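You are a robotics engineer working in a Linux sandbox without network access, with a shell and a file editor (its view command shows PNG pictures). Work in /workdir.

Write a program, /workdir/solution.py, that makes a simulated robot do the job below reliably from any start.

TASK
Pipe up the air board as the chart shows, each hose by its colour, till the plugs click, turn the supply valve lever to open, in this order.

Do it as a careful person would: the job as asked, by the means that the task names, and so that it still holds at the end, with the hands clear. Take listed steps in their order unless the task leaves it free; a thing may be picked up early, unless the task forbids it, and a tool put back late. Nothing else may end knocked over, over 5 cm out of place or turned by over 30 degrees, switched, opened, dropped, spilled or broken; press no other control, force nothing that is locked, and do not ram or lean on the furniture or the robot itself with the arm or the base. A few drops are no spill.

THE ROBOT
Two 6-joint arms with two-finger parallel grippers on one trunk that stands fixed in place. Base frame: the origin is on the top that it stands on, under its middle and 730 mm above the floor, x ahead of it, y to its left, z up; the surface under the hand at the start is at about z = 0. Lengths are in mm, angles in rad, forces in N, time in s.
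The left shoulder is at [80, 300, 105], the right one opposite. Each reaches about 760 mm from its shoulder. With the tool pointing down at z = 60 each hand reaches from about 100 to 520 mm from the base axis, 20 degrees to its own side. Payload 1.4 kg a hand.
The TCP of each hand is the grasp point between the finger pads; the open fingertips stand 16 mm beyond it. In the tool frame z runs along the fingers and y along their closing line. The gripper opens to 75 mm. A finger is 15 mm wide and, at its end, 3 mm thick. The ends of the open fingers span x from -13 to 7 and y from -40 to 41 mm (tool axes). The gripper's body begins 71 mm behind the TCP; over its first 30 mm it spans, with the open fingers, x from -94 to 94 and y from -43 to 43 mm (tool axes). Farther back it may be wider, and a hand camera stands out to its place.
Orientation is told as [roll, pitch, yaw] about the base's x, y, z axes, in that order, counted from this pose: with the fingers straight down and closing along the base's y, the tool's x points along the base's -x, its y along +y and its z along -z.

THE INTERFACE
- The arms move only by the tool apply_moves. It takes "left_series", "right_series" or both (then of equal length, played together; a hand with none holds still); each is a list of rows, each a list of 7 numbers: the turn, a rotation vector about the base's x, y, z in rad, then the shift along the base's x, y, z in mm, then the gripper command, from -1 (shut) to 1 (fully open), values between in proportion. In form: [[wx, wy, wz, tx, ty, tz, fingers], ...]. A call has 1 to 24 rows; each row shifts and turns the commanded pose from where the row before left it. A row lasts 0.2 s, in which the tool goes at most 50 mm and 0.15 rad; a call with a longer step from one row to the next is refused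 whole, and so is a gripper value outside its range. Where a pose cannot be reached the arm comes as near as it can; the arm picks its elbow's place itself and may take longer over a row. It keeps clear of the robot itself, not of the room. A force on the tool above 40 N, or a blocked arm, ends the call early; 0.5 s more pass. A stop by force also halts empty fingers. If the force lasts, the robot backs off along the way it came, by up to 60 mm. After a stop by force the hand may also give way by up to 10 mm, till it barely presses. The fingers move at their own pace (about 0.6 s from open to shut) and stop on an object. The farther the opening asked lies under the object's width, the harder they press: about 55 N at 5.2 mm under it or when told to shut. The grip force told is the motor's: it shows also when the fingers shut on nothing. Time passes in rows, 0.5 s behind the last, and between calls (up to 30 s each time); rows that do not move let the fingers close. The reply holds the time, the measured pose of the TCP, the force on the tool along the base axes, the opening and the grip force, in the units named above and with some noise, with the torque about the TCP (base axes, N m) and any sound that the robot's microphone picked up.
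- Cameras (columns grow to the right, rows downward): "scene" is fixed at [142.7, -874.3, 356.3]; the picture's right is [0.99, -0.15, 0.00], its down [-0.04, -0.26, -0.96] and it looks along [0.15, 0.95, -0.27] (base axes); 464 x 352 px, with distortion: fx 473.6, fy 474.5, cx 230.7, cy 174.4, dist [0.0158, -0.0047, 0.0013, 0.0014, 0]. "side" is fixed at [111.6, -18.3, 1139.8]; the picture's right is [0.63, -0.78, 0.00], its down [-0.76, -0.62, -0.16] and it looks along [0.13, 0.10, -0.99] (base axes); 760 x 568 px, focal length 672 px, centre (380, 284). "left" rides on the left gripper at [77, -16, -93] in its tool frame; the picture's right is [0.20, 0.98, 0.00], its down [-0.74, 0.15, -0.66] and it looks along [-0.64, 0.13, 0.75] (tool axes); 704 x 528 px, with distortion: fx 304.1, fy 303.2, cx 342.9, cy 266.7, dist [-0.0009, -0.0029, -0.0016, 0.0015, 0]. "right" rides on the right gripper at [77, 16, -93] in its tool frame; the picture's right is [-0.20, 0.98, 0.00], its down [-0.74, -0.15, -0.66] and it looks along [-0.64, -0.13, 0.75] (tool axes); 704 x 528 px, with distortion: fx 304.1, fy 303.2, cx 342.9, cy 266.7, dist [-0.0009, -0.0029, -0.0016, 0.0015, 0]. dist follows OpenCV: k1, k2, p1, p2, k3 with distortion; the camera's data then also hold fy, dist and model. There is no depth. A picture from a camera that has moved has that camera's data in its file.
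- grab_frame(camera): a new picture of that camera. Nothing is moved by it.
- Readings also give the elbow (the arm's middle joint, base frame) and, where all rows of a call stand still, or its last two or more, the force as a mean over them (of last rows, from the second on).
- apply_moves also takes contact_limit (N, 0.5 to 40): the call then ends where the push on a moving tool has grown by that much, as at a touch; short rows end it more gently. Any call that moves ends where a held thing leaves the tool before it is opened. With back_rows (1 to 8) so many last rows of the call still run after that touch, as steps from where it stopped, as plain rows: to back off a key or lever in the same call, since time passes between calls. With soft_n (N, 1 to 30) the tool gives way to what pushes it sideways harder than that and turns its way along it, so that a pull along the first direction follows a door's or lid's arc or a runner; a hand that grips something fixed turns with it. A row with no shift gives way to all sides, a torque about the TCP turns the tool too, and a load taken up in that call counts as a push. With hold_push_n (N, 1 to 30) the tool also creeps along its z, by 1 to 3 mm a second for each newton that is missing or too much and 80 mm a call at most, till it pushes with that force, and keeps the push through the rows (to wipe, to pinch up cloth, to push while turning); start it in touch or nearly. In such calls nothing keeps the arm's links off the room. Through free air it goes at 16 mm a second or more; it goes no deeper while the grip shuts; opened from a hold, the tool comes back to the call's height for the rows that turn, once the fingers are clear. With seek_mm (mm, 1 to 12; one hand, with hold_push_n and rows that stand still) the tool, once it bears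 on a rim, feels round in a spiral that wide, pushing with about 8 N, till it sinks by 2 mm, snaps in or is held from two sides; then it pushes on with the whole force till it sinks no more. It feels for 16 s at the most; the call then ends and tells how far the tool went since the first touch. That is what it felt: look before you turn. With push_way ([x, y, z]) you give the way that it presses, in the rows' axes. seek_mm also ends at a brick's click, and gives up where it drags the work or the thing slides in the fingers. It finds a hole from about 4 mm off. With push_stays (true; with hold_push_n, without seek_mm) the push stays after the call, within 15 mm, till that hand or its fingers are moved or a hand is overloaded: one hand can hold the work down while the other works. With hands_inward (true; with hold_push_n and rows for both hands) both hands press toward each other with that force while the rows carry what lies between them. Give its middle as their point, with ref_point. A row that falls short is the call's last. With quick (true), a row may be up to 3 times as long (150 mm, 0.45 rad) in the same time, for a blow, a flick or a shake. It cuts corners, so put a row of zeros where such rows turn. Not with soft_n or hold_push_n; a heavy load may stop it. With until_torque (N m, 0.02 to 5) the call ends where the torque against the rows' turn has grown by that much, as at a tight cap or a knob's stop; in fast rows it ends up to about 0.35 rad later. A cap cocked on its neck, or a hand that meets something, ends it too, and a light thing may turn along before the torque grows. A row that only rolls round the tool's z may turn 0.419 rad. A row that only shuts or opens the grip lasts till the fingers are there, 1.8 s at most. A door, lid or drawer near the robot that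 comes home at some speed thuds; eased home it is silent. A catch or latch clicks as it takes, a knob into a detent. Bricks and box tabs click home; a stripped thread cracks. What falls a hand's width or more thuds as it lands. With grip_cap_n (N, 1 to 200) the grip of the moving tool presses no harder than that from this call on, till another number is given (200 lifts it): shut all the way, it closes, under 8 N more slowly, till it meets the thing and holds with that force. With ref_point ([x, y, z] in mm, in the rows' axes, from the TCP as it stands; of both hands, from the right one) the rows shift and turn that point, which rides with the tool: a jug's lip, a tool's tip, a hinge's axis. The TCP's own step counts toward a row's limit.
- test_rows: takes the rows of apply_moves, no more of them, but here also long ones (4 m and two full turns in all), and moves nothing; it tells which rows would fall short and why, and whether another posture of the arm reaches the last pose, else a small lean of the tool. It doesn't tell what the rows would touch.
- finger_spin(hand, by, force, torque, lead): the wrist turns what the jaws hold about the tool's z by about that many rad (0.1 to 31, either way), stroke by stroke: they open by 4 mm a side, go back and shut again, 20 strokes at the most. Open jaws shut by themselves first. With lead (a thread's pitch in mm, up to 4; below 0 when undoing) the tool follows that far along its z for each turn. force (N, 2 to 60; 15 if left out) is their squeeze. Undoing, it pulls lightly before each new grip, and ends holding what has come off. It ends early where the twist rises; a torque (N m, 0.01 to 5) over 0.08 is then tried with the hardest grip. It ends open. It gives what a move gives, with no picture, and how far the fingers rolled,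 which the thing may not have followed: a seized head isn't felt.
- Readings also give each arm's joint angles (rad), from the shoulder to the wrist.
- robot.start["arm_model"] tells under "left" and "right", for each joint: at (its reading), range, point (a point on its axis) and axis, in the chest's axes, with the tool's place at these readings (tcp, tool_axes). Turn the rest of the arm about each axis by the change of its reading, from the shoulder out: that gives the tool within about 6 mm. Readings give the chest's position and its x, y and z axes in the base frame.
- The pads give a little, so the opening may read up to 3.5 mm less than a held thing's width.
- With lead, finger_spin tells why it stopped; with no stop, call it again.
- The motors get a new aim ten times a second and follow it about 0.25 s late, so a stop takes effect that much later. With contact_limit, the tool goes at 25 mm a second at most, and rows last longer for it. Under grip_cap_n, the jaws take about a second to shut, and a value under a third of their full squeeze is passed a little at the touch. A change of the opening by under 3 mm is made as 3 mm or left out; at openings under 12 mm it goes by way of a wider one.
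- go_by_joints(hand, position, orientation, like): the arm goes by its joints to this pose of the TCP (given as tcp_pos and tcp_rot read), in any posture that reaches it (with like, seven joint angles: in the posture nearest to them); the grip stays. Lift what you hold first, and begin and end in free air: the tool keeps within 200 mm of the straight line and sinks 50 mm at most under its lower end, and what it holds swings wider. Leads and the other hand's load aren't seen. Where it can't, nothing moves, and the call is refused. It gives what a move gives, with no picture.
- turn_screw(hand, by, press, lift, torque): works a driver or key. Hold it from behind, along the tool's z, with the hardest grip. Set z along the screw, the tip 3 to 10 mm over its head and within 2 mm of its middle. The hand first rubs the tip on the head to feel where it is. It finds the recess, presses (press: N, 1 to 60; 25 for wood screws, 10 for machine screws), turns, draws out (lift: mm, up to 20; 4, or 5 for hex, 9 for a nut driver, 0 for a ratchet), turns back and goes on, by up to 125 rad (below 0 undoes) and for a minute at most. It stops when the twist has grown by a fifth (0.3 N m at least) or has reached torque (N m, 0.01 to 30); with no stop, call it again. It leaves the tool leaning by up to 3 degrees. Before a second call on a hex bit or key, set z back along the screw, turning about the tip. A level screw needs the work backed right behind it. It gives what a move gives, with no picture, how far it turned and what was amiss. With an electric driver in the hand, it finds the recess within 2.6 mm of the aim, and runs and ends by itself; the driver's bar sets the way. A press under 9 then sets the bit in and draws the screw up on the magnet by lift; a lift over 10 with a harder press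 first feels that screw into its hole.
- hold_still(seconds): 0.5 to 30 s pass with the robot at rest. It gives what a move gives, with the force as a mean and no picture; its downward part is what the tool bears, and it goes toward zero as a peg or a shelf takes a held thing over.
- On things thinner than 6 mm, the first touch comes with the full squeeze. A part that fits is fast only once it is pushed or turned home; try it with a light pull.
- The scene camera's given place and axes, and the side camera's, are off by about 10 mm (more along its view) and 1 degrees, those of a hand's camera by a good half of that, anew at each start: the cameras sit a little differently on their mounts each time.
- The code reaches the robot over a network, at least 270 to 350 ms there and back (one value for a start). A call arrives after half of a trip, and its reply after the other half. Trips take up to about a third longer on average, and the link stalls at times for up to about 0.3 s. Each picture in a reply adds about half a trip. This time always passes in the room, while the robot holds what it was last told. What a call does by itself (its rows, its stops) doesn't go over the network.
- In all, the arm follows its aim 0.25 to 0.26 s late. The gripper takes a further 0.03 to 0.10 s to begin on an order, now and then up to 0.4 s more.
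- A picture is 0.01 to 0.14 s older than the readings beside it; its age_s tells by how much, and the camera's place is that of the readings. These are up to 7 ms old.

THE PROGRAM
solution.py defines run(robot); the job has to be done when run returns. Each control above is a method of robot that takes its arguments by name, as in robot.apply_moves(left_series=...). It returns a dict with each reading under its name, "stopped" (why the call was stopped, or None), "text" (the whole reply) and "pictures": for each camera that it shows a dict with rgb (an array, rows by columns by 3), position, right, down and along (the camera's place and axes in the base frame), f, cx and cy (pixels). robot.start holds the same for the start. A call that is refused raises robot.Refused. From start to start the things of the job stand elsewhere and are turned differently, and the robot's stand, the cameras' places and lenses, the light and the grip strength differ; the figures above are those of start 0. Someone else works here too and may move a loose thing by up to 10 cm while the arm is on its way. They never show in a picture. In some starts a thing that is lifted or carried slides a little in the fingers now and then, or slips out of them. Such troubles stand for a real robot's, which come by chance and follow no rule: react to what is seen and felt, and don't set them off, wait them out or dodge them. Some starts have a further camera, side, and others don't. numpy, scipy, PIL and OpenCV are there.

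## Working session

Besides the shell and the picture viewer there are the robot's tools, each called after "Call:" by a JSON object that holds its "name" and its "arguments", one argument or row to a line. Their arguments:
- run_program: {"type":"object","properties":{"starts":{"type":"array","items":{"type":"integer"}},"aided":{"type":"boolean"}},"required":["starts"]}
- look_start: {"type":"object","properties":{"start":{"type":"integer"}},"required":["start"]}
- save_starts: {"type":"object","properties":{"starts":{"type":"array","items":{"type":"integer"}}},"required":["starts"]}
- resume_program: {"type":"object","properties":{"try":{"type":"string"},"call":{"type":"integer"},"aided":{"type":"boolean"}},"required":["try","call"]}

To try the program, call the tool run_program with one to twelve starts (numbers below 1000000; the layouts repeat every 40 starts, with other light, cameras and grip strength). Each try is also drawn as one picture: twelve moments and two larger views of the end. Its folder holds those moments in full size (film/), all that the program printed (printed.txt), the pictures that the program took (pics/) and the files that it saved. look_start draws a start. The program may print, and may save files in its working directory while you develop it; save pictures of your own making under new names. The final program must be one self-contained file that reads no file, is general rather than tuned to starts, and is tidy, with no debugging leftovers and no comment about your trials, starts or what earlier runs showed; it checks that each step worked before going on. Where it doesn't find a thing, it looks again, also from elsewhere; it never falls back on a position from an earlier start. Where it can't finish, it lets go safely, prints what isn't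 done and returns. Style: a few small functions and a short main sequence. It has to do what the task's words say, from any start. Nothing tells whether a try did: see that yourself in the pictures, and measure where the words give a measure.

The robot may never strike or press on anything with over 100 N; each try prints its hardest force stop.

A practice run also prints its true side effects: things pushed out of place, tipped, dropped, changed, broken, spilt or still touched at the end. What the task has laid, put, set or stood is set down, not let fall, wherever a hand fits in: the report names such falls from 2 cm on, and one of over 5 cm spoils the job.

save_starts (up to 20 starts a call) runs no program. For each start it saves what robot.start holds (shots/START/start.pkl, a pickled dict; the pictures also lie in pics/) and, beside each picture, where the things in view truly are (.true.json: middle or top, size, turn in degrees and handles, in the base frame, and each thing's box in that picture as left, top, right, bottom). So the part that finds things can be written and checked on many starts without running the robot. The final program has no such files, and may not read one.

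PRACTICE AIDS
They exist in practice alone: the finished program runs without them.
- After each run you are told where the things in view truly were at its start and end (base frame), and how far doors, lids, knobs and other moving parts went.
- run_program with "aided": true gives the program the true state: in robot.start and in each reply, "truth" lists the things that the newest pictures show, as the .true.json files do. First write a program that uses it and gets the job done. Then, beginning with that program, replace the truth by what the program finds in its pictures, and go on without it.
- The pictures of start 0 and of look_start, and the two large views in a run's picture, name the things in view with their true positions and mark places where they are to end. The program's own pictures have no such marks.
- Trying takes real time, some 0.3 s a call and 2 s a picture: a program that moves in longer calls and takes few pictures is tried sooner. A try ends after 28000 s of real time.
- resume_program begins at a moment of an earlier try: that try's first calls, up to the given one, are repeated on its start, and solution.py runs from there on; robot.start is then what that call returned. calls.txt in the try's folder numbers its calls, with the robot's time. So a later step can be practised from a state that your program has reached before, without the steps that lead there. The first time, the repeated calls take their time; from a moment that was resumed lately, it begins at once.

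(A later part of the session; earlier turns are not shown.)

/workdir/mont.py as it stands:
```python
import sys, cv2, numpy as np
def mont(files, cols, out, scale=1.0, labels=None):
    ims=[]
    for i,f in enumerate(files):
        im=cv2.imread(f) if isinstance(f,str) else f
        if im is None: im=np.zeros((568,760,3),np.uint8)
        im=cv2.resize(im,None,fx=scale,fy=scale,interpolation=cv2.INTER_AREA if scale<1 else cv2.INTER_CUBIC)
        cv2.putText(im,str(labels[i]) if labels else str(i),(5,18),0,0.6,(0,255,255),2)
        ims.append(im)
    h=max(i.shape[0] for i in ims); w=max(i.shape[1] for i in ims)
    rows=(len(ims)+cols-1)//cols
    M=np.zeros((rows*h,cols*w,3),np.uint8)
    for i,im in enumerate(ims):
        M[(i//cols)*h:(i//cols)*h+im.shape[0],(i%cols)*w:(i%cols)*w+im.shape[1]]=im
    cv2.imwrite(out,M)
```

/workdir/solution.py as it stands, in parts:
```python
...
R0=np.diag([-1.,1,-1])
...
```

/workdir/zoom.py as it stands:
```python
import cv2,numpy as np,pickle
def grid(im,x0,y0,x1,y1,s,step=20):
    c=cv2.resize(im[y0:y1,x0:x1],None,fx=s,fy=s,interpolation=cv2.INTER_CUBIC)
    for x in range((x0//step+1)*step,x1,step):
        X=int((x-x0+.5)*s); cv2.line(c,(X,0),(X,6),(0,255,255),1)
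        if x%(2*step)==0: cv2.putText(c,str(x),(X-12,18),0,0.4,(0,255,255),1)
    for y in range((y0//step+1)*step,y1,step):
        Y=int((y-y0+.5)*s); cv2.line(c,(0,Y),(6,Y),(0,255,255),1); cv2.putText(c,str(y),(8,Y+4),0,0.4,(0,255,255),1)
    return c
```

```bash
cd /workdir; cat > ba1.py <<'E'
import numpy as np,pickle,cv2,sys
from scipy.spatial.transform import Rotation as Rot
from mont import mont
# board frame: x=0 port faces, y=0 supply centre, z=0 table
par=dict(pz=40,rr=6.5,rh=3.2,xf=13,xb=65,zt=58,plx=9.4,plz=4)
PY=dict(N=250,OUT=170,IN=120,S=25,T=-25,P=-120,A=-170,B=-220,UP=-305,DOWN=-425)
BL=dict(yel=(220,280),dark=(93,197),blue=(-60,60),grey=(-247.5,-92.5),up=(-329,-281),down=(-449,-401))
LB=dict(N=(250,13,16.5,39),OUT=(170,22,16,40),IN=(120,22,16,40),S=(25,12,16,40),T=(-25,12,16,40),P=(-120,12,16,40),A=(-170,12,16,40),B=(-220,12,16,40),UP=(-305,22,16,40),DOWN=(-425,22,16,40),NOZ=(250,28,46,61),BLOW=(145,48,46,61),SUP=(0,32,46,61),FEED=(-170,52,46,61))
for k,v in PY.items(): par['py'+k]=v
for k,v in BL.items(): par[k+'0'],par[k+'1']=v; par[k+'z']=58 if k not in('up','down') else 56
for k,v in LB.items(): par['l'+k+'y'],par['l'+k+'w'],par['l'+k+'f'],par['l'+k+'b']=v
on=dict(S='blue',T='blue',SUP='blue',IN='dark',OUT='dark',BLOW='dark',N='yel',NOZ='yel',P='grey',A='grey',B='grey',FEED='grey',UP='up',DOWN='down',CYL='up')
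LUM=np.array([1,1,1])/3**.5; BLU=np.array([-1,0,1])/2**.5; ANY=np.zeros(3)
def model(p):
    X=[];I=[];W=[];G=[]
    def seg(a,b,inw,w,g,n):
        for t in (np.arange(n)+1)/(n+1):
            X.append(np.array(a)*(1-t)+np.array(b)*t);I.append((np.subtract(b,a)/np.linalg.norm(np.subtract(b,a)),inw));W.append(w);G.append(g)
    for k in PY:
        for r,w,g in((p['rr'],BLU,'ring'),(p['rh'],-LUM,'hole')):
            for a in np.arange(12)*np.pi/6:
                d=np.array([0,np.cos(a),np.sin(a)])
                X.append(np.array([0,p['py'+k],p['pz']])+r*d);I.append((np.cross([1,0,0],d),-d));W.append(w);G.append(g)
    for k in LB:
        y,w,f,b=[p['l'+k+c] for c in 'ywfb']; z=p[on[k]+'z']; n=int(LB[k][1]*2/5)
        seg((f,y-w,z),(f,y+w,z),(1,0,0),LUM,'lab',n);seg((b,y-w,z),(b,y+w,z),(-1,0,0),LUM,'lab',n)
        seg((f,y-w,z),(b,y-w,z),(0,1,0),LUM,'lab',4);seg((f,y+w,z),(b,y+w,z),(0,-1,0),LUM,'lab',4)
    for k in BL:
        a,b,z=p[k+'0'],p[k+'1'],p[k+'z'];n=int((BL[k][1]-BL[k][0])/8)
        for y,s in((a,1),(b,-1)):
            seg((p['xf'],y,4),(p['xf'],y,z),(0,s,0),ANY,'vert',6)
            seg((p['xf'],y,z),(p['xb'],y,z),(0,s,0),ANY,'side',6)
        seg((p['xb'],a,z),(p['xb'],b,z),(-1,0,0),ANY,'back',n)
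        if k in('yel','dark','blue'): seg((p.get('xbot',13),a,p['plz']),(p.get('xbot',13),b,p['plz']),(0,0,1),{'yel':-BLU,'dark':-LUM,'blue':np.array([-.8,-.6,0])}[k],'bot',n)
    seg((p['plx'],-480,p['plz']),(p['plx'],295,p['plz']),(1,0,0),LUM*2,'ridge',80)
    I=np.array(I,float)
    return np.array(X),I[:,0],I[:,1],np.array(W),np.array(G)
class View:
    def __init__(s,p,org):
        s.K=np.array([[p['f'],0,p['cx']],[0,p['fy'],p['cy']],[0,0,1]])
        s.rgb=cv2.undistort(p['rgb'],s.K,p['dist']); s.im=cv2.GaussianBlur(s.rgb.astype(np.float32),(0,0),0.7)
        s.R0=np.array([p['right'],p['down'],p['along']]).T; s.R0=Rot.from_matrix(s.R0).as_matrix(); s.t0=p['position']-org; s.R=s.R0.copy(); s.t=s.t0.copy()
    def proj(s,X):
        q=(X-s.t)@s.R; z=np.maximum(q[...,2:],1); return q[...,:2]/z*[s.K[0,0],s.K[1,1]]+s.K[:2,2]
    def jac(s,X):
        q=(X-s.t)@s.R; z=np.maximum(q[:,2],1); J=np.zeros((len(X),2,3)); J[:,0,0]=s.K[0,0]/z;J[:,1,1]=s.K[1,1]/z;J[:,:,2]=-q[:,:2]/z[:,None]**2*[s.K[0,0],s.K[1,1]]
        return J@s.R.T
def sample(im,uv): return cv2.remap(im,uv[...,0].astype(np.float32),uv[...,1].astype(np.float32),cv2.INTER_LINEAR)
def measure(v,M,rng):
    X,T,In,W,G=M; uv=v.proj(X); J=v.jac(X); t=np.einsum('nij,nj->ni',J,T); n=np.c_[-t[:,1],t[:,0]]; n/=np.linalg.norm(n,axis=1)[:,None]+1e-9
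    n*=np.sign(np.einsum('ni,nij,nj->n',n,J,In))[:,None]
    ok=(uv[:,0]>8)&(uv[:,0]<695)&(uv[:,1]>8)&(uv[:,1]<520)&(((X-v.t)@v.R)[:,2]>30)
    ok&=v.mask[np.clip(uv[:,1],0,527).astype(int),np.clip(uv[:,0],0,703).astype(int)]==0
    if v.t[2]<75: ok&=~np.isin(G,['lab','side','back'])
    o=np.arange(-rng-1.5,rng+1.6,.5)
    P=sample(v.im,np.clip(uv[:,None]+o[None,:,None]*n[:,None],-10,2000)); D=P[:,2:]-P[:,:-2]
    g=np.where(np.abs(W).sum(1)[:,None]>0,np.einsum('nkc,nc->nk',D,W),np.linalg.norm(D,axis=2))
    L=P.sum(2); rid=np.pad(2*L[:,3:-3]-L[:,:-6]-L[:,6:],((0,0),(2,2)))/3
    g=np.where((G=='ridge')[:,None],rid,g)
    o=o[1:-1]; pk=(g[:,1:-1]>=g[:,:-2])&(g[:,1:-1]>g[:,2:])
    sc=np.where(pk,np.minimum(g[:,1:-1],25)*np.exp(-.5*(o[1:-1]/rng)**2*2),0); k=sc.argmax(1)+1; i=np.arange(len(X))
    a,b,c=g[i,k-1],g[i,k],g[i,k+1]; d=o[k]+.25*(a-c)/np.minimum(a-2*b+c,-1e-6)
    good=ok&(sc.max(1)>2.5)
    A=np.einsum('ni,nij->nj',n,J)
    return good,d,A,ok
def rows(v,X,A): return np.c_[np.cross(A,X-v.t),-A]
def step(v,x): v.R=Rot.from_rotvec(x[:3]).as_matrix()@v.R; v.t=v.t+x[3:]
def fit(v,M,rngs=(10,8,6,4,3,2,2)):
    for rng in rngs:
        good,d,A,ok=measure(v,M,rng); J=rows(v,M[0],A)[good]; d=d[good]; x=np.zeros(6)
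        e=np.r_[Rot.from_matrix(v.R@v.R0.T).as_rotvec(),v.t-v.t0]; Pi=np.diag([1/.06**2]*3+[1/10**2]*3)
        for _ in range(6):
            w=1/(1+((d-J@x)/(rng*.25))**2)**2/(rng*.5)**2
            x=np.linalg.solve(J.T@(J*w[:,None])+Pi,J.T@(w*d)-Pi@e)
        step(v,x)
    return (np.abs(d-J@x)<1).sum(),ok.sum()
def coarse(v,M,R=45):
    X,T,In,W,G=M; best=(-1,)
    im=cv2.GaussianBlur(v.im,(0,0),1.5); gx=cv2.Sobel(im,-1,1,0)/8; gy=cv2.Sobel(im,-1,0,1)/8
    R1,t1=v.R,v.t
    sh=np.mgrid[-R:R+1:3,-R:R+1:3].reshape(2,-1).T
    for roll in np.radians([-4.5,-3,-1.5,0,1.5,3,4.5]):
      for dz in (-10,0,10):
        v.R=R1@Rot.from_rotvec([0,0,roll]).as_matrix(); v.t=t1+R1[:,2]*dz
        uv=v.proj(X); J=v.jac(X); t=np.einsum('nij,nj->ni',J,T); n=np.c_[-t[:,1],t[:,0]]; n/=np.linalg.norm(n,axis=1)[:,None]+1e-9
        n*=np.sign(np.einsum('ni,nij,nj->n',n,J,In))[:,None]
        ok=(uv[:,0]>8)&(uv[:,0]<695)&(uv[:,1]>8)&(uv[:,1]<520)&np.isin(G,['lab','ring','bot'])
        if ok.sum()<10: continue
        q=uv[ok][:,None]+sh[None]; D=sample(gx,q)*n[ok,0,None,None]+sample(gy,q)*n[ok,1,None,None]
        s=np.clip(np.einsum('nkc,nc->nk',D,W[ok]),-8,8).sum(0)
        if s.max()>best[0]: best=(s.max(),v.R,v.t,sh[s.argmax()],uv[ok].mean(0))
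    if best[0]<0: v.R,v.t=R1,t1; return
    _,v.R,v.t,s,c=best
    Ki=np.linalg.inv(v.K); a=Ki@[*c,1]; b=Ki@[*(c+s),1]; w=np.cross(b/np.linalg.norm(b),a/np.linalg.norm(a))
    v.R=v.R@Rot.from_rotvec(w).as_matrix()
def fmask(v):
    g=v.im.max(2); m=((g<70)&(np.ptp(v.im,axis=2)<14)).astype(np.uint8); m=cv2.morphologyEx(m,cv2.MORPH_OPEN,np.ones((5,5)))
    n,l=cv2.connectedComponents(m); k=np.unique(l[515,250:450]); v.mask=cv2.dilate(np.isin(l,k[k>0]).astype(np.uint8),np.ones((5,5))); v.mask[:190]=0
def draw(v,M):
    good,d,A,ok=measure(v,M,2); im=cv2.resize(v.rgb[:,:,::-1],None,fx=2,fy=2); uv=v.proj(M[0])*2+.5
    for p,g,o,e in zip(uv,good,ok,d):
        if o: cv2.circle(im,(int(p[0]*4),int(p[1]*4)),6,(0,255,0) if g and abs(e)<1 else (0,0,255),-1,cv2.LINE_AA,2)
    return im
if __name__=='__main__':
    V=[]
    for f in('runs/003_start0/log.pkl','runs/004_start0/log.pkl'):
        for h,r,fr in pickle.load(open(f,'rb')):
            v=View(fr['pictures'][h],np.array([428.5,130,0])); v.h=h; v.r=r; v.truth=fr['truth']; fmask(v); V.append(v)
    M=model(par)
    for i,v in enumerate(V):
        coarse(v,M); a,b=fit(v,M); v.q=a/max(b,1); v.n=a
        print(i,v.h,a,b,np.degrees(Rot.from_matrix(v.R@v.R0.T).as_rotvec()).round(1),(v.t-v.t0).round(1))
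    pickle.dump([v.__dict__ for v in V],open('V.pkl','wb'))
    mont([draw(V[i],M) for i in (0,3,5,7,11,13,24,27,48)],3,'v/a.png',0.46)
E
time python3 ba1.py
```

```text
0 left 296 353 [-1.6  0.5 -0.9] [ 9.8  5.1 -6.4]
1 left 142 191 [-1.9 -0.1 -1.1] [ 9.   4.6 -8.1]
2 left 151 193 [-1.3  0.3 -0.4] [ 8.3  4.2 -7. ]
3 left 189 280 [-1.   1.2 -0.3] [ 9.6  4.  -3.8]
4 left 286 372 [-0.5  0.6 -0.3] [ 9.2  3.8 -6.8]
5 left 150 362 [-1.4 -0.2 -0.6] [ 5.9  6.8 -5.3]
6 left 401 494 [-0.4  0.8 -0.6] [ 8.4  2.4 -6.5]
7 left 515 671 [ 0.2  1.3 -0.9] [ 8.   4.9 -2.9]
8 left 390 523 [-0.4  1.2 -1.5] [7.2 5.8 0.2]
9 left 360 517 [-1.6  0.4 -1.1] [10.   7.  -6.4]
10 right 136 229 [ 0.5 -3.5 -1.3] [-3.5 -3.6 -1.5]
11 right 57 132 [-0.1 -1.3 -1.4] [-3.3 -1.3  5. ]
12 right 146 253 [ 0.4 -4.  -2.5] [-10.7   5.5  -2.4]
13 right 228 350 [ 1.2 -3.6 -2.5] [-11.8   7.5  -2.8]
14 right 207 363 [ 1.7 -3.2 -2.4] [-13.2   7.7  -3.7]
15 right 288 491 [ 3.1 -3.8 -2.1] [-13.7  10.9   2. ]
16 right 239 347 [ 1.  -4.4 -1.9] [-9.5  5.  -3.1]
17 left 231 293 [-1.8  0.3 -1.1] [ 9.4  6.5 -7. ]
18 left 248 426 [-1.6  0.5 -1. ] [ 9.8  5.8 -5.9]
19 left 237 310 [-1.7  0.5 -1.2] [10.3  6.5 -6.2]
20 left 222 292 [-1.7  0.6 -1.1] [10.2  6.4 -5.7]
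21 left 195 245 [-1.6  0.7 -1. ] [10.4  5.7 -4.8]
22 left 207 268 [-1.4  0.2 -0.8] [ 8.5  4.4 -6.7]
23 left 233 314 [-1.3  0.4 -1.2] [ 8.2  3.4 -4.9]
24 left 350 463 [-0.9  0.7 -0.9] [ 7.2  4.8 -4.4]
25 left 386 543 [-0.3  0.8 -0.8] [ 7.2  4.8 -4.6]
26 left 374 497 [ 0.2  0.9 -0.8] [ 7.9  5.4 -6.2]
27 left 315 445 [ 0.5  1.2 -0.9] [ 9.8  3.9 -5.8]
28 left 148 355 [ 2.9  0.5 -0.2] [ 4.1 -0.1 -2.3]
29 left 185 385 [ 1.5  1.7 -0.7] [ 4.   2.3 -1.7]
30 left 151 186 [ 1.1 -2.4 -1.2] [  4.5   4.9 -12.9]
31 left 160 217 [ 0.5 -2.  -1.5] [ 3.4  5.4 -9.7]
32 left 139 185 [ 0.  -2.4 -1.1] [ 4.3  3.  -9.7]
33 left 85 139 [-0.7 -1.9 -1.4] [ 5.6  3.1 -7.2]
34 left 204 304 [-1.7  1.  -0.6] [ 9.6  6.  -6.7]
35 left 324 469 [-1.   1.7 -0.5] [11.1  4.3 -4.6]
36 left 332 478 [-1.   2.  -0.4] [12.   4.9 -4.5]
37 left 355 512 [-0.8  2.3 -0.5] [12.9  4.5 -4. ]
38 left 219 305 [-0.5  1.  -0.5] [ 4.9  6.1 -4.2]
39 left 427 548 [-1.6  0.3 -0.9] [11.4 -2.9 -7.2]
40 left 288 378 [-1.5  0.  -0.5] [10.5 -4.9 -8.1]
41 left 88 109 [-1.4 -0.3  0.8] [ 5.1 -2.  -6.4]
42 right 126 233 [ 0.1 -3.8 -1.7] [-5.2 -2.7 -1.2]
43 right 131 246 [-0.  -3.5 -1.9] [-4.6 -1.8  1. ]
44 right 126 246 [-0.2 -2.8 -1.5] [-1.8 -2.9  3.3]
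45 right 119 220 [-0.3 -2.7 -1.5] [-1.5 -2.3  4.3]
46 right 112 209 [-0.4 -4.  -2.4] [-6.6  2.1 -0.7]
47 right 113 201 [ 0.7 -3.9 -1.3] [-0.4 -3.2 -5.4]
48 right 75 145 [ 0.5 -3.  -2.1] [-7.9 -0.8 -2.9]
49 right 190 303 [ 0.9 -3.6 -2.4] [-10.2   3.8  -5.3]
50 right 194 310 [ 0.6 -3.9 -2.7] [-11.8   5.3  -5.2]
51 right 191 342 [ 2.1 -5.5 -2.1] [-14.1   6.1  -2.7]
52 right 105 200 [ 2.8 -2.5  0.2] [-1.2 -6.7  2.7]
53 right 68 98 [ 1.5 -2.8  0.2] [ 2.7 -4.1 -2.3]
real	0m20.392s
user	0m21.965s
sys	0m2.458s
```

```bash
cd /workdir; cat > ba2.py <<'E'
from ba1 import *
V=[]
for d in pickle.load(open('V.pkl','rb')):
    v=View.__new__(View); v.__dict__=d
    if v.q>0.5 and v.n>100: V.append(v)
par['xbot']=13
fixed=['pyT','pyS','pyN','pyDOWN','plz','pz']
names=[n for n in par if n not in fixed]
for it,rng in enumerate((4,3,3,2,2,2,2)):
    M=model(par); dX=np.stack([model({**par,n:par[n]+1e-3})[0]-M[0] for n in names],-1)/1e-3
    H=np.eye(len(names))*0.3; g=np.zeros(len(names)); st={}
    for v in V:
        fit(v,M,(rng,))
        good,d,A,ok=measure(v,M,rng); Jp=rows(v,M[0],A)[good]; Jm=np.einsum('ni,nik->nk',A,dX)[good]; G=M[4][good]; d=d[good]
        w=1/(1+(d/(rng*.3))**2)**2*np.where(np.isin(G,['vert','side','back']),.3,1)
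        Hpp=Jp.T@(Jp*w[:,None]); Hmp=Jm.T@(Jp*w[:,None]); S=Hmp@np.linalg.inv(Hpp)
        H+=Jm.T@(Jm*w[:,None])-S@Hmp.T; g+=Jm.T@(w*d)-S@(Jp.T@(w*d))
        for k in set(G): st.setdefault(k,[]).extend(d[G==k])
    x=np.linalg.solve(H,g)
    for n,e in zip(names,x): par[n]+=e
print({str(k):(len(a),round(float(np.median(a)),2),round(float(np.median(np.abs(a))),2)) for k,a in st.items()})
print(', '.join(f'{n}={v:.1f}' for n,v in par.items()))
M=model(par)
for v in V: fit(v,M,(3,2,2))
pickle.dump((par,[v.__dict__ for v in V]),open('V2.pkl','wb'))
mont([draw(V[i],M)[:760] for i in (3,5,11,22)],2,'v/a.png',0.7)
E
time python3 ba2.py
```

```text
{'lab': (5583, -0.04, 0.15), 'hole': (2115, 0.05, 0.22), 'bot': (685, -0.89, 0.97), 'ridge': (1568, -0.03, 0.18), 'back': (1029, 0.12, 0.49), 'side': (1075, 0.15, 0.89), 'vert': (1111, -0.15, 0.39), 'ring': (2034, -0.11, 0.32)}
pz=40.0, rr=7.1, rh=3.1, xf=13.1, xb=64.9, zt=58.0, plx=9.8, plz=4.0, pyN=250.0, pyOUT=169.9, pyIN=119.9, pyS=25.0, pyT=-25.0, pyP=-119.9, pyA=-169.9, pyB=-219.8, pyUP=-304.7, pyDOWN=-425.0, yel0=218.5, yel1=281.3, yelz=59.3, dark0=92.3, dark1=197.2, darkz=59.4, blue0=-59.5, blue1=59.4, bluez=59.4, grey0=-247.6, grey1=-92.3, greyz=59.5, up0=-328.9, up1=-280.0, upz=56.8, down0=-448.6, down1=-400.6, downz=57.0, lNy=250.1, lNw=12.1, lNf=15.4, lNb=39.6, lOUTy=170.0, lOUTw=22.1, lOUTf=15.3, lOUTb=39.5, lINy=119.9, lINw=22.1, lINf=15.3, lINb=39.5, lSy=25.0, lSw=12.0, lSf=15.2, lSb=39.4, lTy=-25.0, lTw=12.0, lTf=15.3, lTb=39.4, lPy=-119.9, lPw=12.1, lPf=15.2, lPb=39.5, lAy=-169.8, lAw=12.0, lAf=15.2, lAb=39.4, lBy=-219.8, lBw=12.0, lBf=15.3, lBb=39.3, lUPy=-304.5, lUPw=22.5, lUPf=12.8, lUPb=40.7, lDOWNy=-425.2, lDOWNw=22.3, lDOWNf=13.3, lDOWNb=40.1, lNOZy=250.1, lNOZw=28.1, lNOZf=45.9, lNOZb=61.2, lBLOWy=144.9, lBLOWw=49.1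, lBLOWf=45.8, lBLOWb=61.1, lSUPy=-0.1, lSUPw=31.6, lSUPf=45.7, lSUPb=61.0, lFEEDy=-169.9, lFEEDw=52.6, lFEEDf=45.5, lFEEDb=60.9, xbot=12.3
real	0m16.312s
user	0m18.524s
sys	0m1.080s
```

View /workdir/v/a.png

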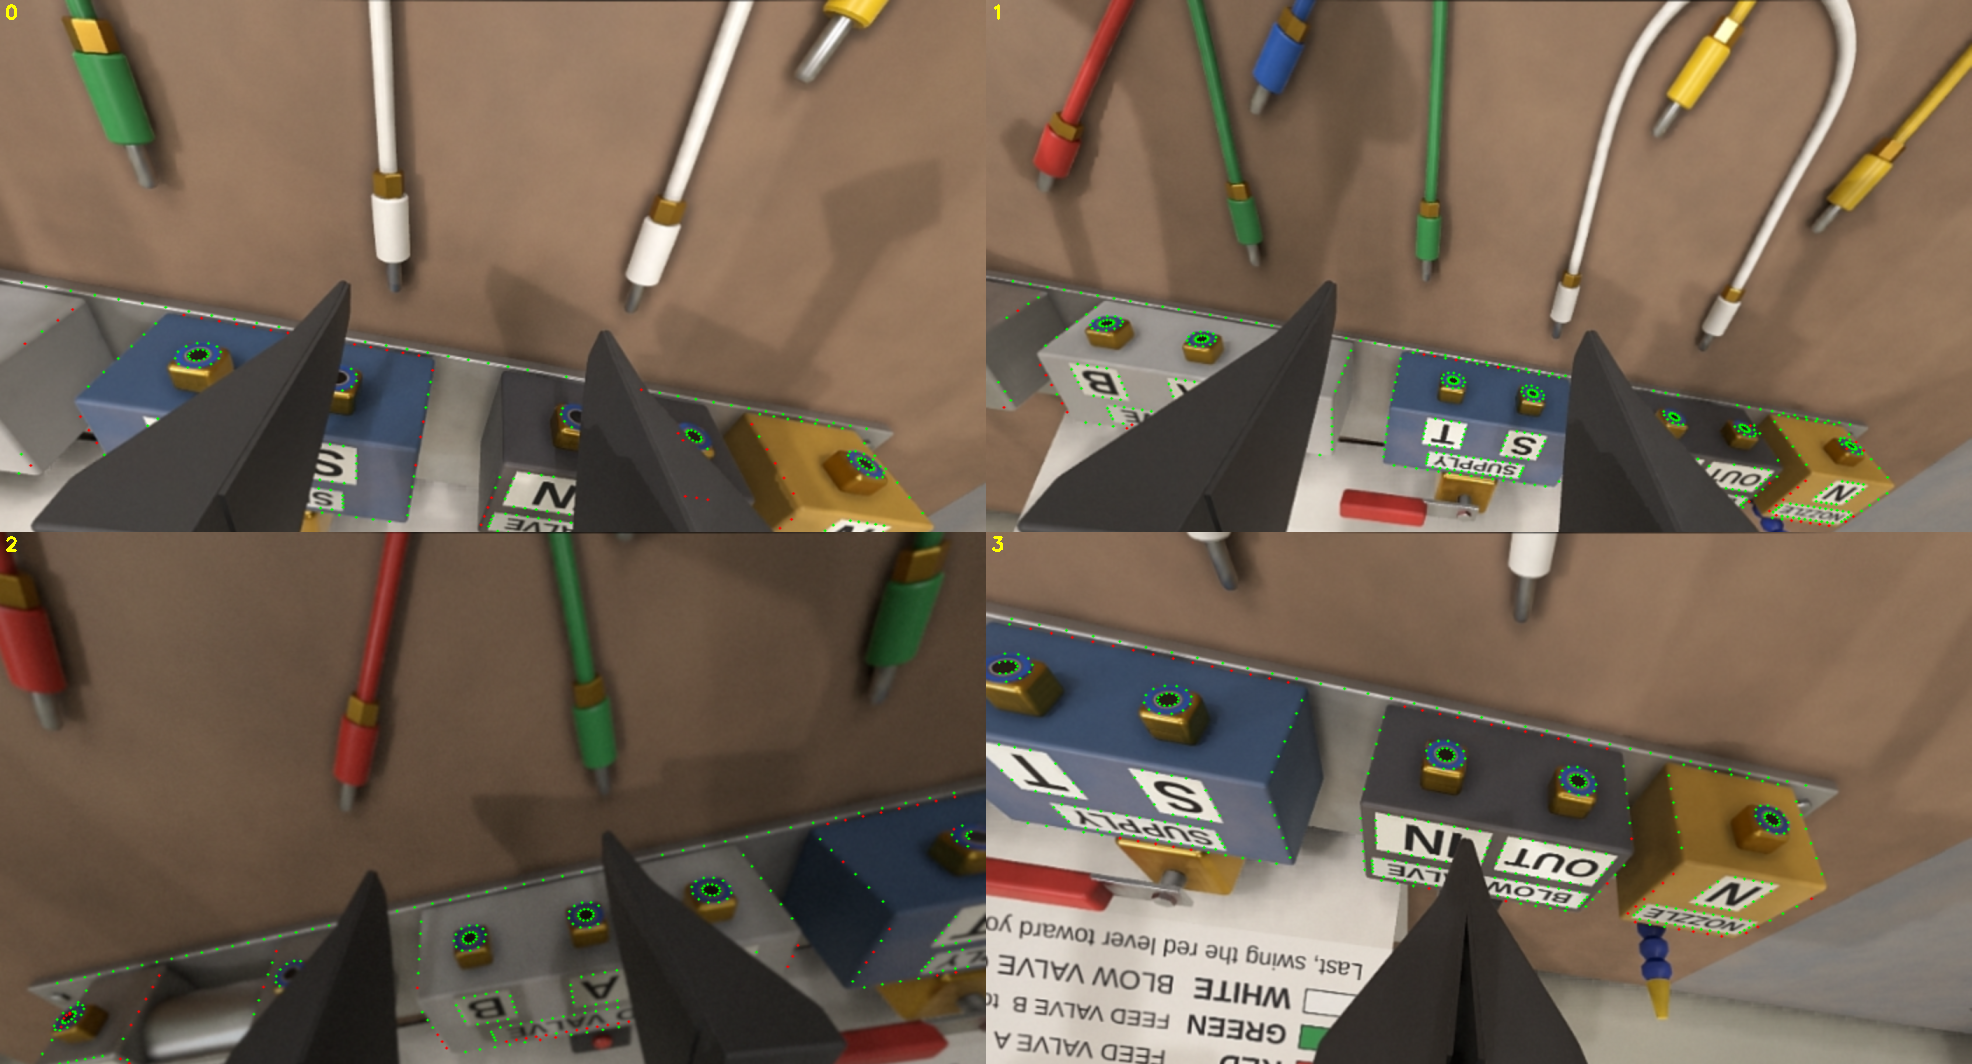

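```bash
cd /workdir; cat > ba3.py <<'E'
from ba1 import *
from scipy.optimize import least_squares
par,VV=pickle.load(open('V2.pkl','rb'))
V=[]
for d in VV:
    v=View.__new__(View); v.__dict__=d; V.append(v)
# ortho view at plug height to read plug dimensions
def ortho(v,x0,x1,y0,y1,z,s):
    xs,ys=np.meshgrid(np.arange(x1,x0,-1/s),np.arange(y1,y0,-1/s),indexing='ij')
    return sample(v.rgb,v.proj(np.stack([xs,ys,xs*0+z],-1)))[:,:,::-1]
org=np.array([428.5,130,0])
T={}
for v in V:
    for t in v.truth:
        if 'plug' in t['name']: T[tuple(t['centre'])]=t
ims=[]
for c in [(374,265,7),(385,166,7),(361,76,7),(356,-116,7)]:
    t=T[c]; p=np.array(c)-org; n=0
    for v in V:
        uv=v.proj(np.array([p+[25,0,0],p-[25,0,0]]))
        if (uv[:,1]>5).all() and (uv[:,1]<200).all() and (uv[:,0]>10).all() and (uv[:,0]<690).all() and n<8 and v.t[2]<290:
            o=ortho(v,p[0]-32,p[0]+32,p[1]-22,p[1]+22,6.5,5).copy(); n+=1
            a=np.radians(t['yaw']+90); d=np.array([np.cos(a),np.sin(a)]); e=np.array([-d[1],d[0]])
            for s,r in((-23.5,6),(23.5,6),(0,8)):
                q=[(32-(d*s+k*e*r)[0])*5 for k in(-1,1)],[(22-(d*s+k*e*r)[1])*5 for k in(-1,1)]
                cv2.line(o,(int(q[1][0]),int(q[0][0])),(int(q[1][1]),int(q[0][1])),(255,0,255),1)
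            ims.append(o)
mont(ims,8,'v/a.png')
L=pickle.load(open('runs/004_start0/log.pkl','rb'))
from zoom import grid
def im(i): return L[i][2]['pictures'][L[i][0]]['rgb'][:,:,::-1].copy()
cv2.imwrite('v/b.png',np.vstack([grid(im(i),220,180,470,290,6,10) for i in (0,25)]))
E
python3 ba3.py
```

```text
(no output)
```

View /workdir/v/a.png

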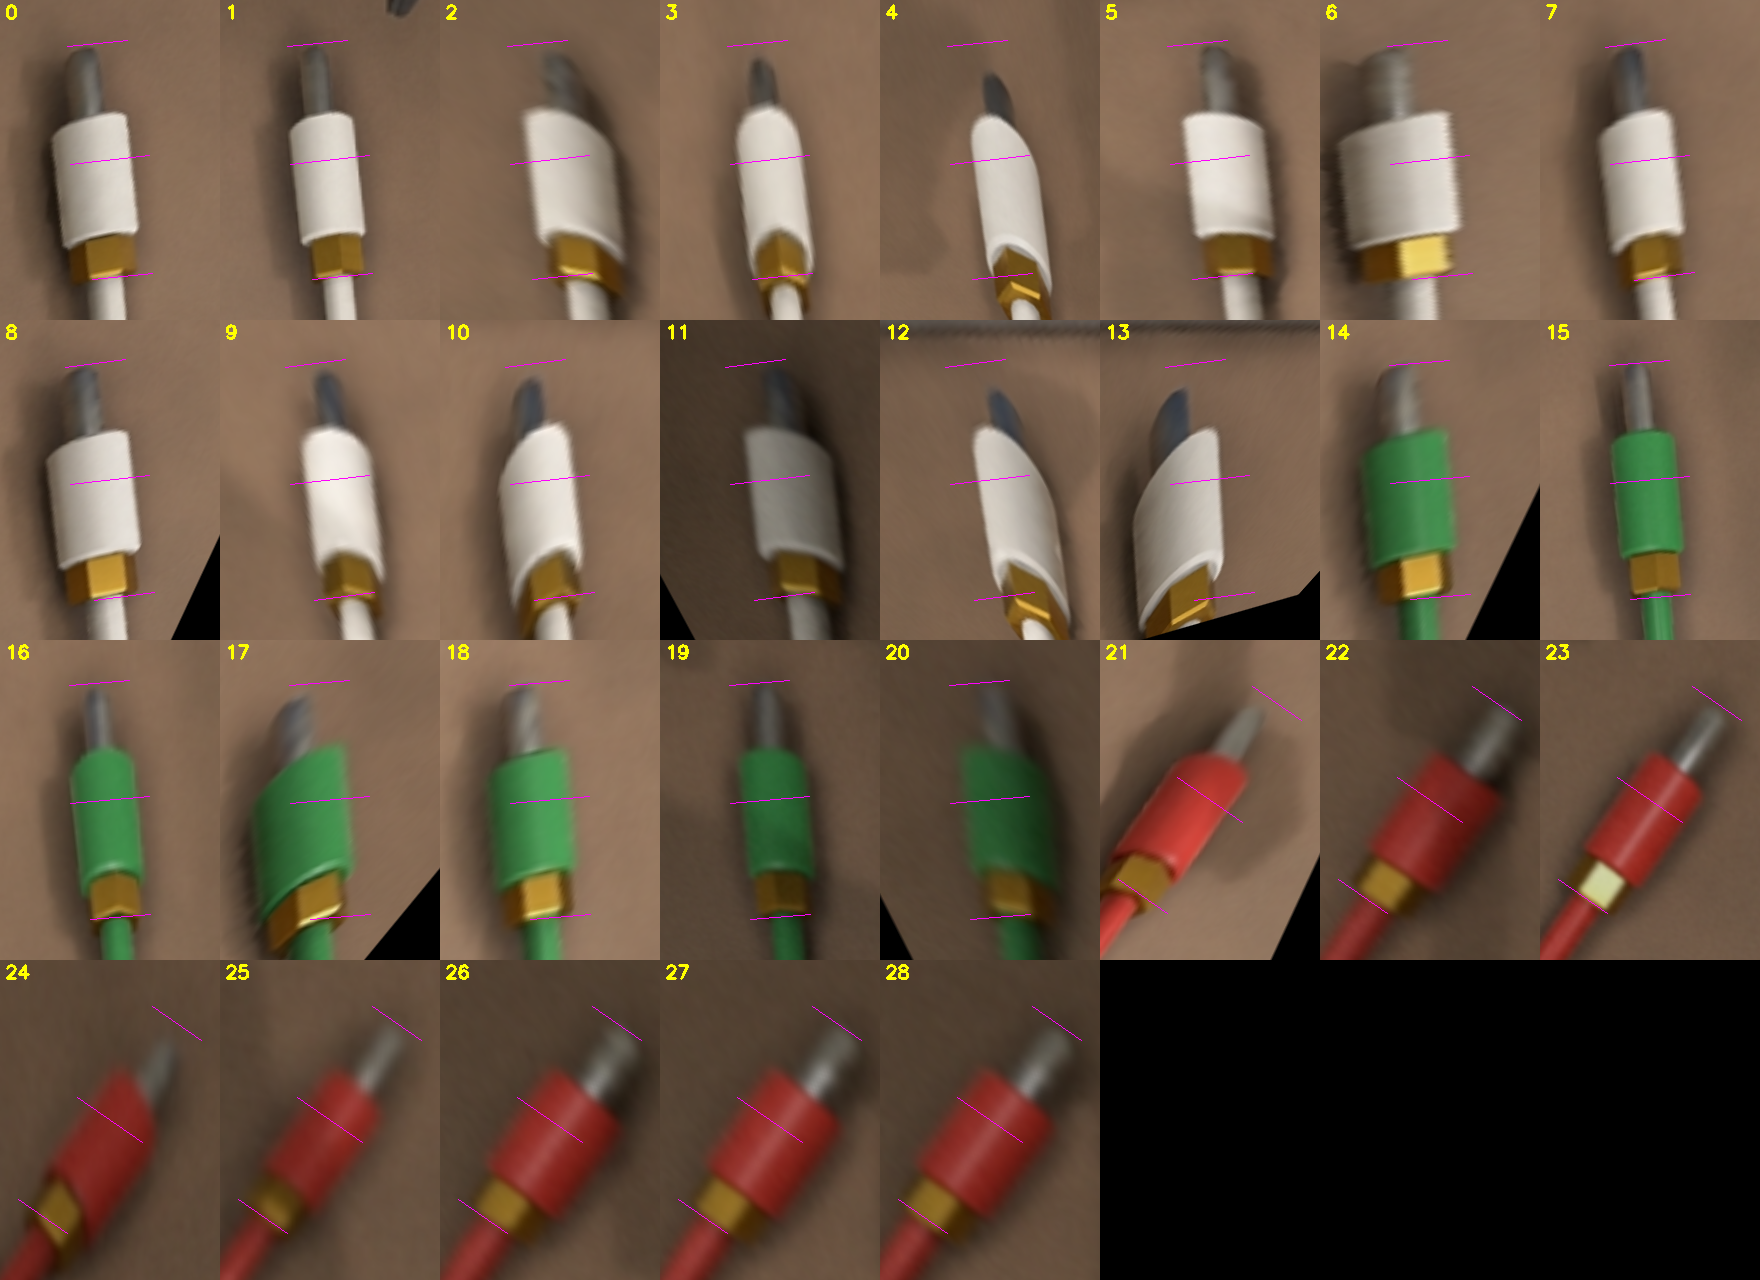

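View /workdir/v/b.png

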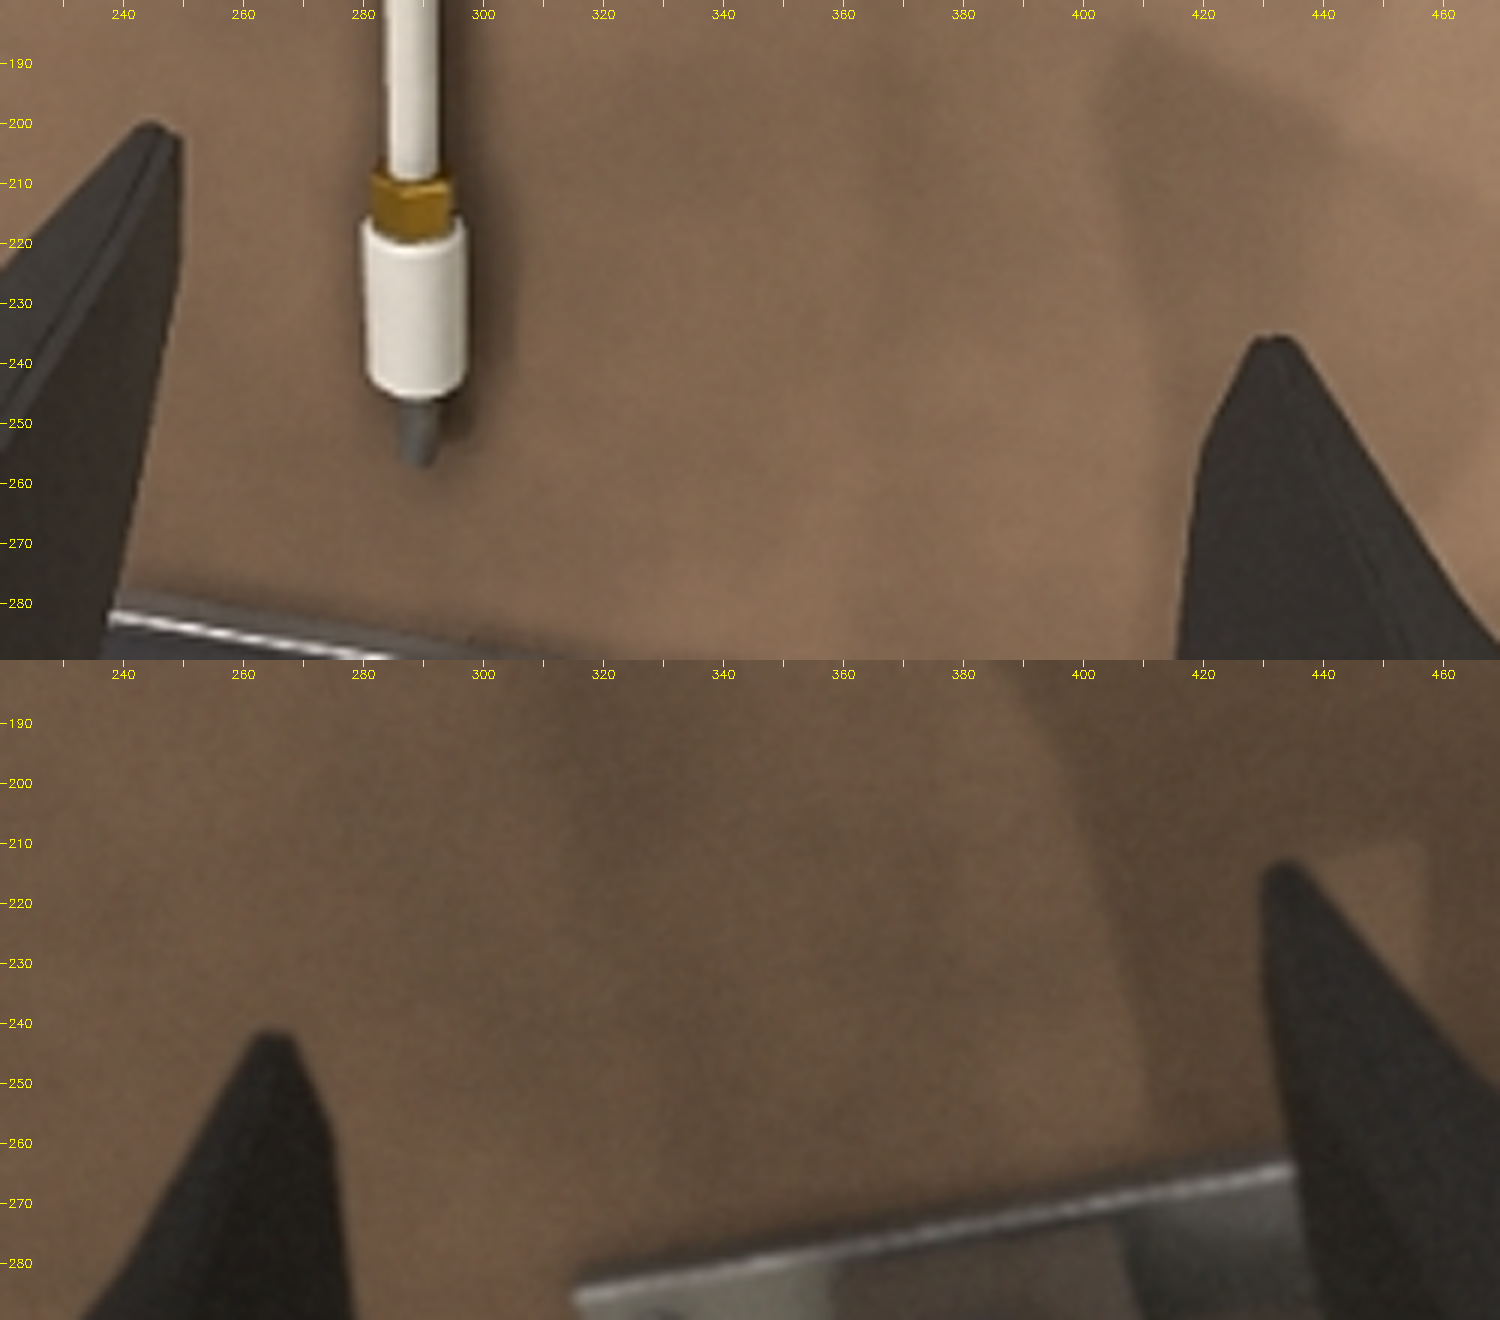

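```bash
cd /workdir; cat > ba4.py <<'E'
from ba1 import *
par,VV=pickle.load(open('V2.pkl','rb'))
V=[]
for d in VV:
    v=View.__new__(View); v.__dict__=d; V.append(v)
# refit the board with labels, rings, ridge only
par['xbot']=13
def sub(M):
    k=np.isin(M[4],['lab','ring','hole','ridge','vert']); return tuple(a[k] for a in M)
fixed=['pyT','pyS','pyN','pyDOWN','pz','pyOUT','pyIN','pyP','pyA','pyB','pyUP','xb','xbot']
for k,v in PY.items(): par['py'+k]=v
names=[n for n in par if n not in fixed]
for it,rng in enumerate((2,2,2,2,2,2)):
    M=sub(model(par)); dX=np.stack([sub(model({**par,n:par[n]+1e-3}))[0]-M[0] for n in names],-1)/1e-3
    H=np.eye(len(names))*0.1; g=np.zeros(len(names))
    for v in V:
        fit(v,M,(rng,))
        good,d,A,ok=measure(v,M,rng); Jp=rows(v,M[0],A)[good]; Jm=np.einsum('ni,nik->nk',A,dX)[good]; G=M[4][good]; d=d[good]
        w=1/(1+(d/(rng*.3))**2)**2*np.where(np.isin(G,['vert','ridge']),.3,1)
        Hpp=Jp.T@(Jp*w[:,None]); Hmp=Jm.T@(Jp*w[:,None]); S=Hmp@np.linalg.inv(Hpp)
        H+=Jm.T@(Jm*w[:,None])-S@Hmp.T; g+=Jm.T@(w*d)-S@(Jp.T@(w*d))
    x=np.linalg.solve(H,g)
    for n,e in zip(names,x): par[n]+=e
print(', '.join(f'{n}={v:.2f}' for n,v in par.items() if n in names))
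M=sub(model(par))
for v in V: fit(v,M,(2,2))
def unit(a): return a/np.linalg.norm(a,axis=-1,keepdims=True)
def outline(c,d,cam,L,r):
    e=cam-c; u=unit(e-d*(e@d)); s=np.cross(d,u); X=[];N=[];K=[]
    k=r/np.linalg.norm(e-d*(e@d))
    for sg in(-1,1):
        n=sg*s*np.sqrt(1-k*k)+u*k
        for t in np.linspace(-L+2,L-2,7): X.append(c+d*t+n*r);N.append((d,-n));K.append(0)
        away=sg*(d@(cam-c-sg*L*d))<0
        for a in (np.linspace(-1.1,1.1,9) if away else np.r_[1.75,1.9,-1.75,-1.9]):
            n=u*np.cos(a)+s*np.sin(a); X.append(c+sg*L*d+n*(r-.2));N.append((np.cross(d,n),-sg*d));K.append(sg)
    N=np.array(N); return np.array(X),N[:,0],N[:,1],np.zeros((len(X),3)),np.array(['x']*len(X))
org=np.array([428.5,130,0])
T={}
for v in V:
    for t in v.truth:
        if 'plug' in t['name']: T[tuple(t['centre'])]=t
for c0,t in T.items():
    a=np.radians(t['yaw']+90); d=np.array([np.cos(a),np.sin(a),0]); c=np.array(c0)-org-3.5*d; c[2]=3; L=12;r=6.5
    VS=[v for v in V if (lambda uv:(uv[:,1]>5).all() and (uv[:,1]<190).all() and (uv[:,0]>10).all() and (uv[:,0]<690).all())(v.proj(np.array([c+20*d,c-20*d])))]
    if len(VS)<4: continue
    for rng in(4,3,3,2,2,2):
        Js=[];ds=[]
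        for v in VS:
            O=outline(c,d,v.t,L,r); good,e,A,ok=measure(v,O,rng)
            dL=(outline(c,d,v.t,L+.01,r)[0]-O[0])/.01; dr=(outline(c,d,v.t,L,r+.01)[0]-O[0])/.01
            J=np.c_[A,np.cross(O[0]-c,A)[:,2],(A*dL).sum(1),(A*dr).sum(1)]; Js.append(J[good]); ds.append(e[good])
        J=np.vstack(Js);e=np.concatenate(ds); x=np.zeros(6)
        for _ in range(5):
            w=1/(1+((e-J@x)/(rng*.3))**2)**2; x=np.linalg.solve(J.T@(J*w[:,None])+np.eye(6)*1e-3,J.T@(w*e))
        c=c+x[:3]; d=Rot.from_rotvec([0,0,x[3]]).as_matrix()@d; L+=x[4]; r+=x[5]
    print(t['name'],len(VS),t['tilt'],(c+3.5*d+org-c0+[0,0,7]).round(1),round(np.degrees(np.arctan2(d[1],d[0])-a),1),round(L,2),round(r,2),np.median(np.abs(e)).round(2))
E
time python3 ba4.py
```

```text
rr=7.07, rh=3.13, xf=13.22, zt=58.00, plx=11.53, plz=1.88, yel0=218.10, yel1=281.70, yelz=59.35, dark0=92.29, dark1=197.60, darkz=59.32, blue0=-59.62, blue1=59.56, bluez=59.34, grey0=-247.86, grey1=-92.15, greyz=59.39, up0=-329.11, up1=-280.18, upz=56.35, down0=-449.17, down1=-400.51, downz=56.61, lNy=250.06, lNw=12.06, lNf=15.42, lNb=39.56, lOUTy=170.01, lOUTw=22.08, lOUTf=15.36, lOUTb=39.52, lINy=119.99, lINw=22.06, lINf=15.34, lINb=39.50, lSy=24.98, lSw=12.05, lSf=15.29, lSb=39.46, lTy=-24.99, lTw=12.05, lTf=15.30, lTb=39.48, lPy=-119.99, lPw=12.07, lPf=15.23, lPb=39.49, lAy=-169.96, lAw=12.04, lAf=15.27, lAb=39.36, lBy=-219.95, lBw=12.06, lBf=15.19, lBb=39.38, lUPy=-304.58, lUPw=22.52, lUPf=13.02, lUPb=41.20, lDOWNy=-425.69, lDOWNw=22.47, lDOWNf=13.64, lDOWNb=40.66, lNOZy=250.13, lNOZw=28.14, lNOZf=45.90, lNOZb=61.19, lBLOWy=144.98, lBLOWw=49.09, lBLOWf=45.83, lBLOWb=61.12, lSUPy=-0.07, lSUPw=31.56, lSUPf=45.74, lSUPb=61.07, lFEEDy=-170.03, lFEEDw=52.54, lFEEDf=45.55, lFEEDb=61.06
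yellow hose plug 9 90 [0.8 0.  1.3] -0.4 11.49 6.47 0.11
white hose plug 7 90 [0.9 0.4 1.6] 0.4 11.49 6.5 0.23
white hose plug 6 90 [ 1.3 -0.1  1.4] -0.4 11.48 6.51 0.16
green hose plug 9 90 [1.5 0.5 1.4] -0.2 11.48 6.46 0.28
green hose plug 8 90 [1.2 0.3 1.3] 0.4 11.49 6.4 0.31
red hose plug 12 90 [0.6 0.5 2.2] -0.1 11.77 6.24 0.3
red hose plug 8 90 [ 0.5 -0.   2.8] 0.2 11.72 6.25 0.28
real	0m10.964s
user	0m12.876s
sys	0m0.239s
```

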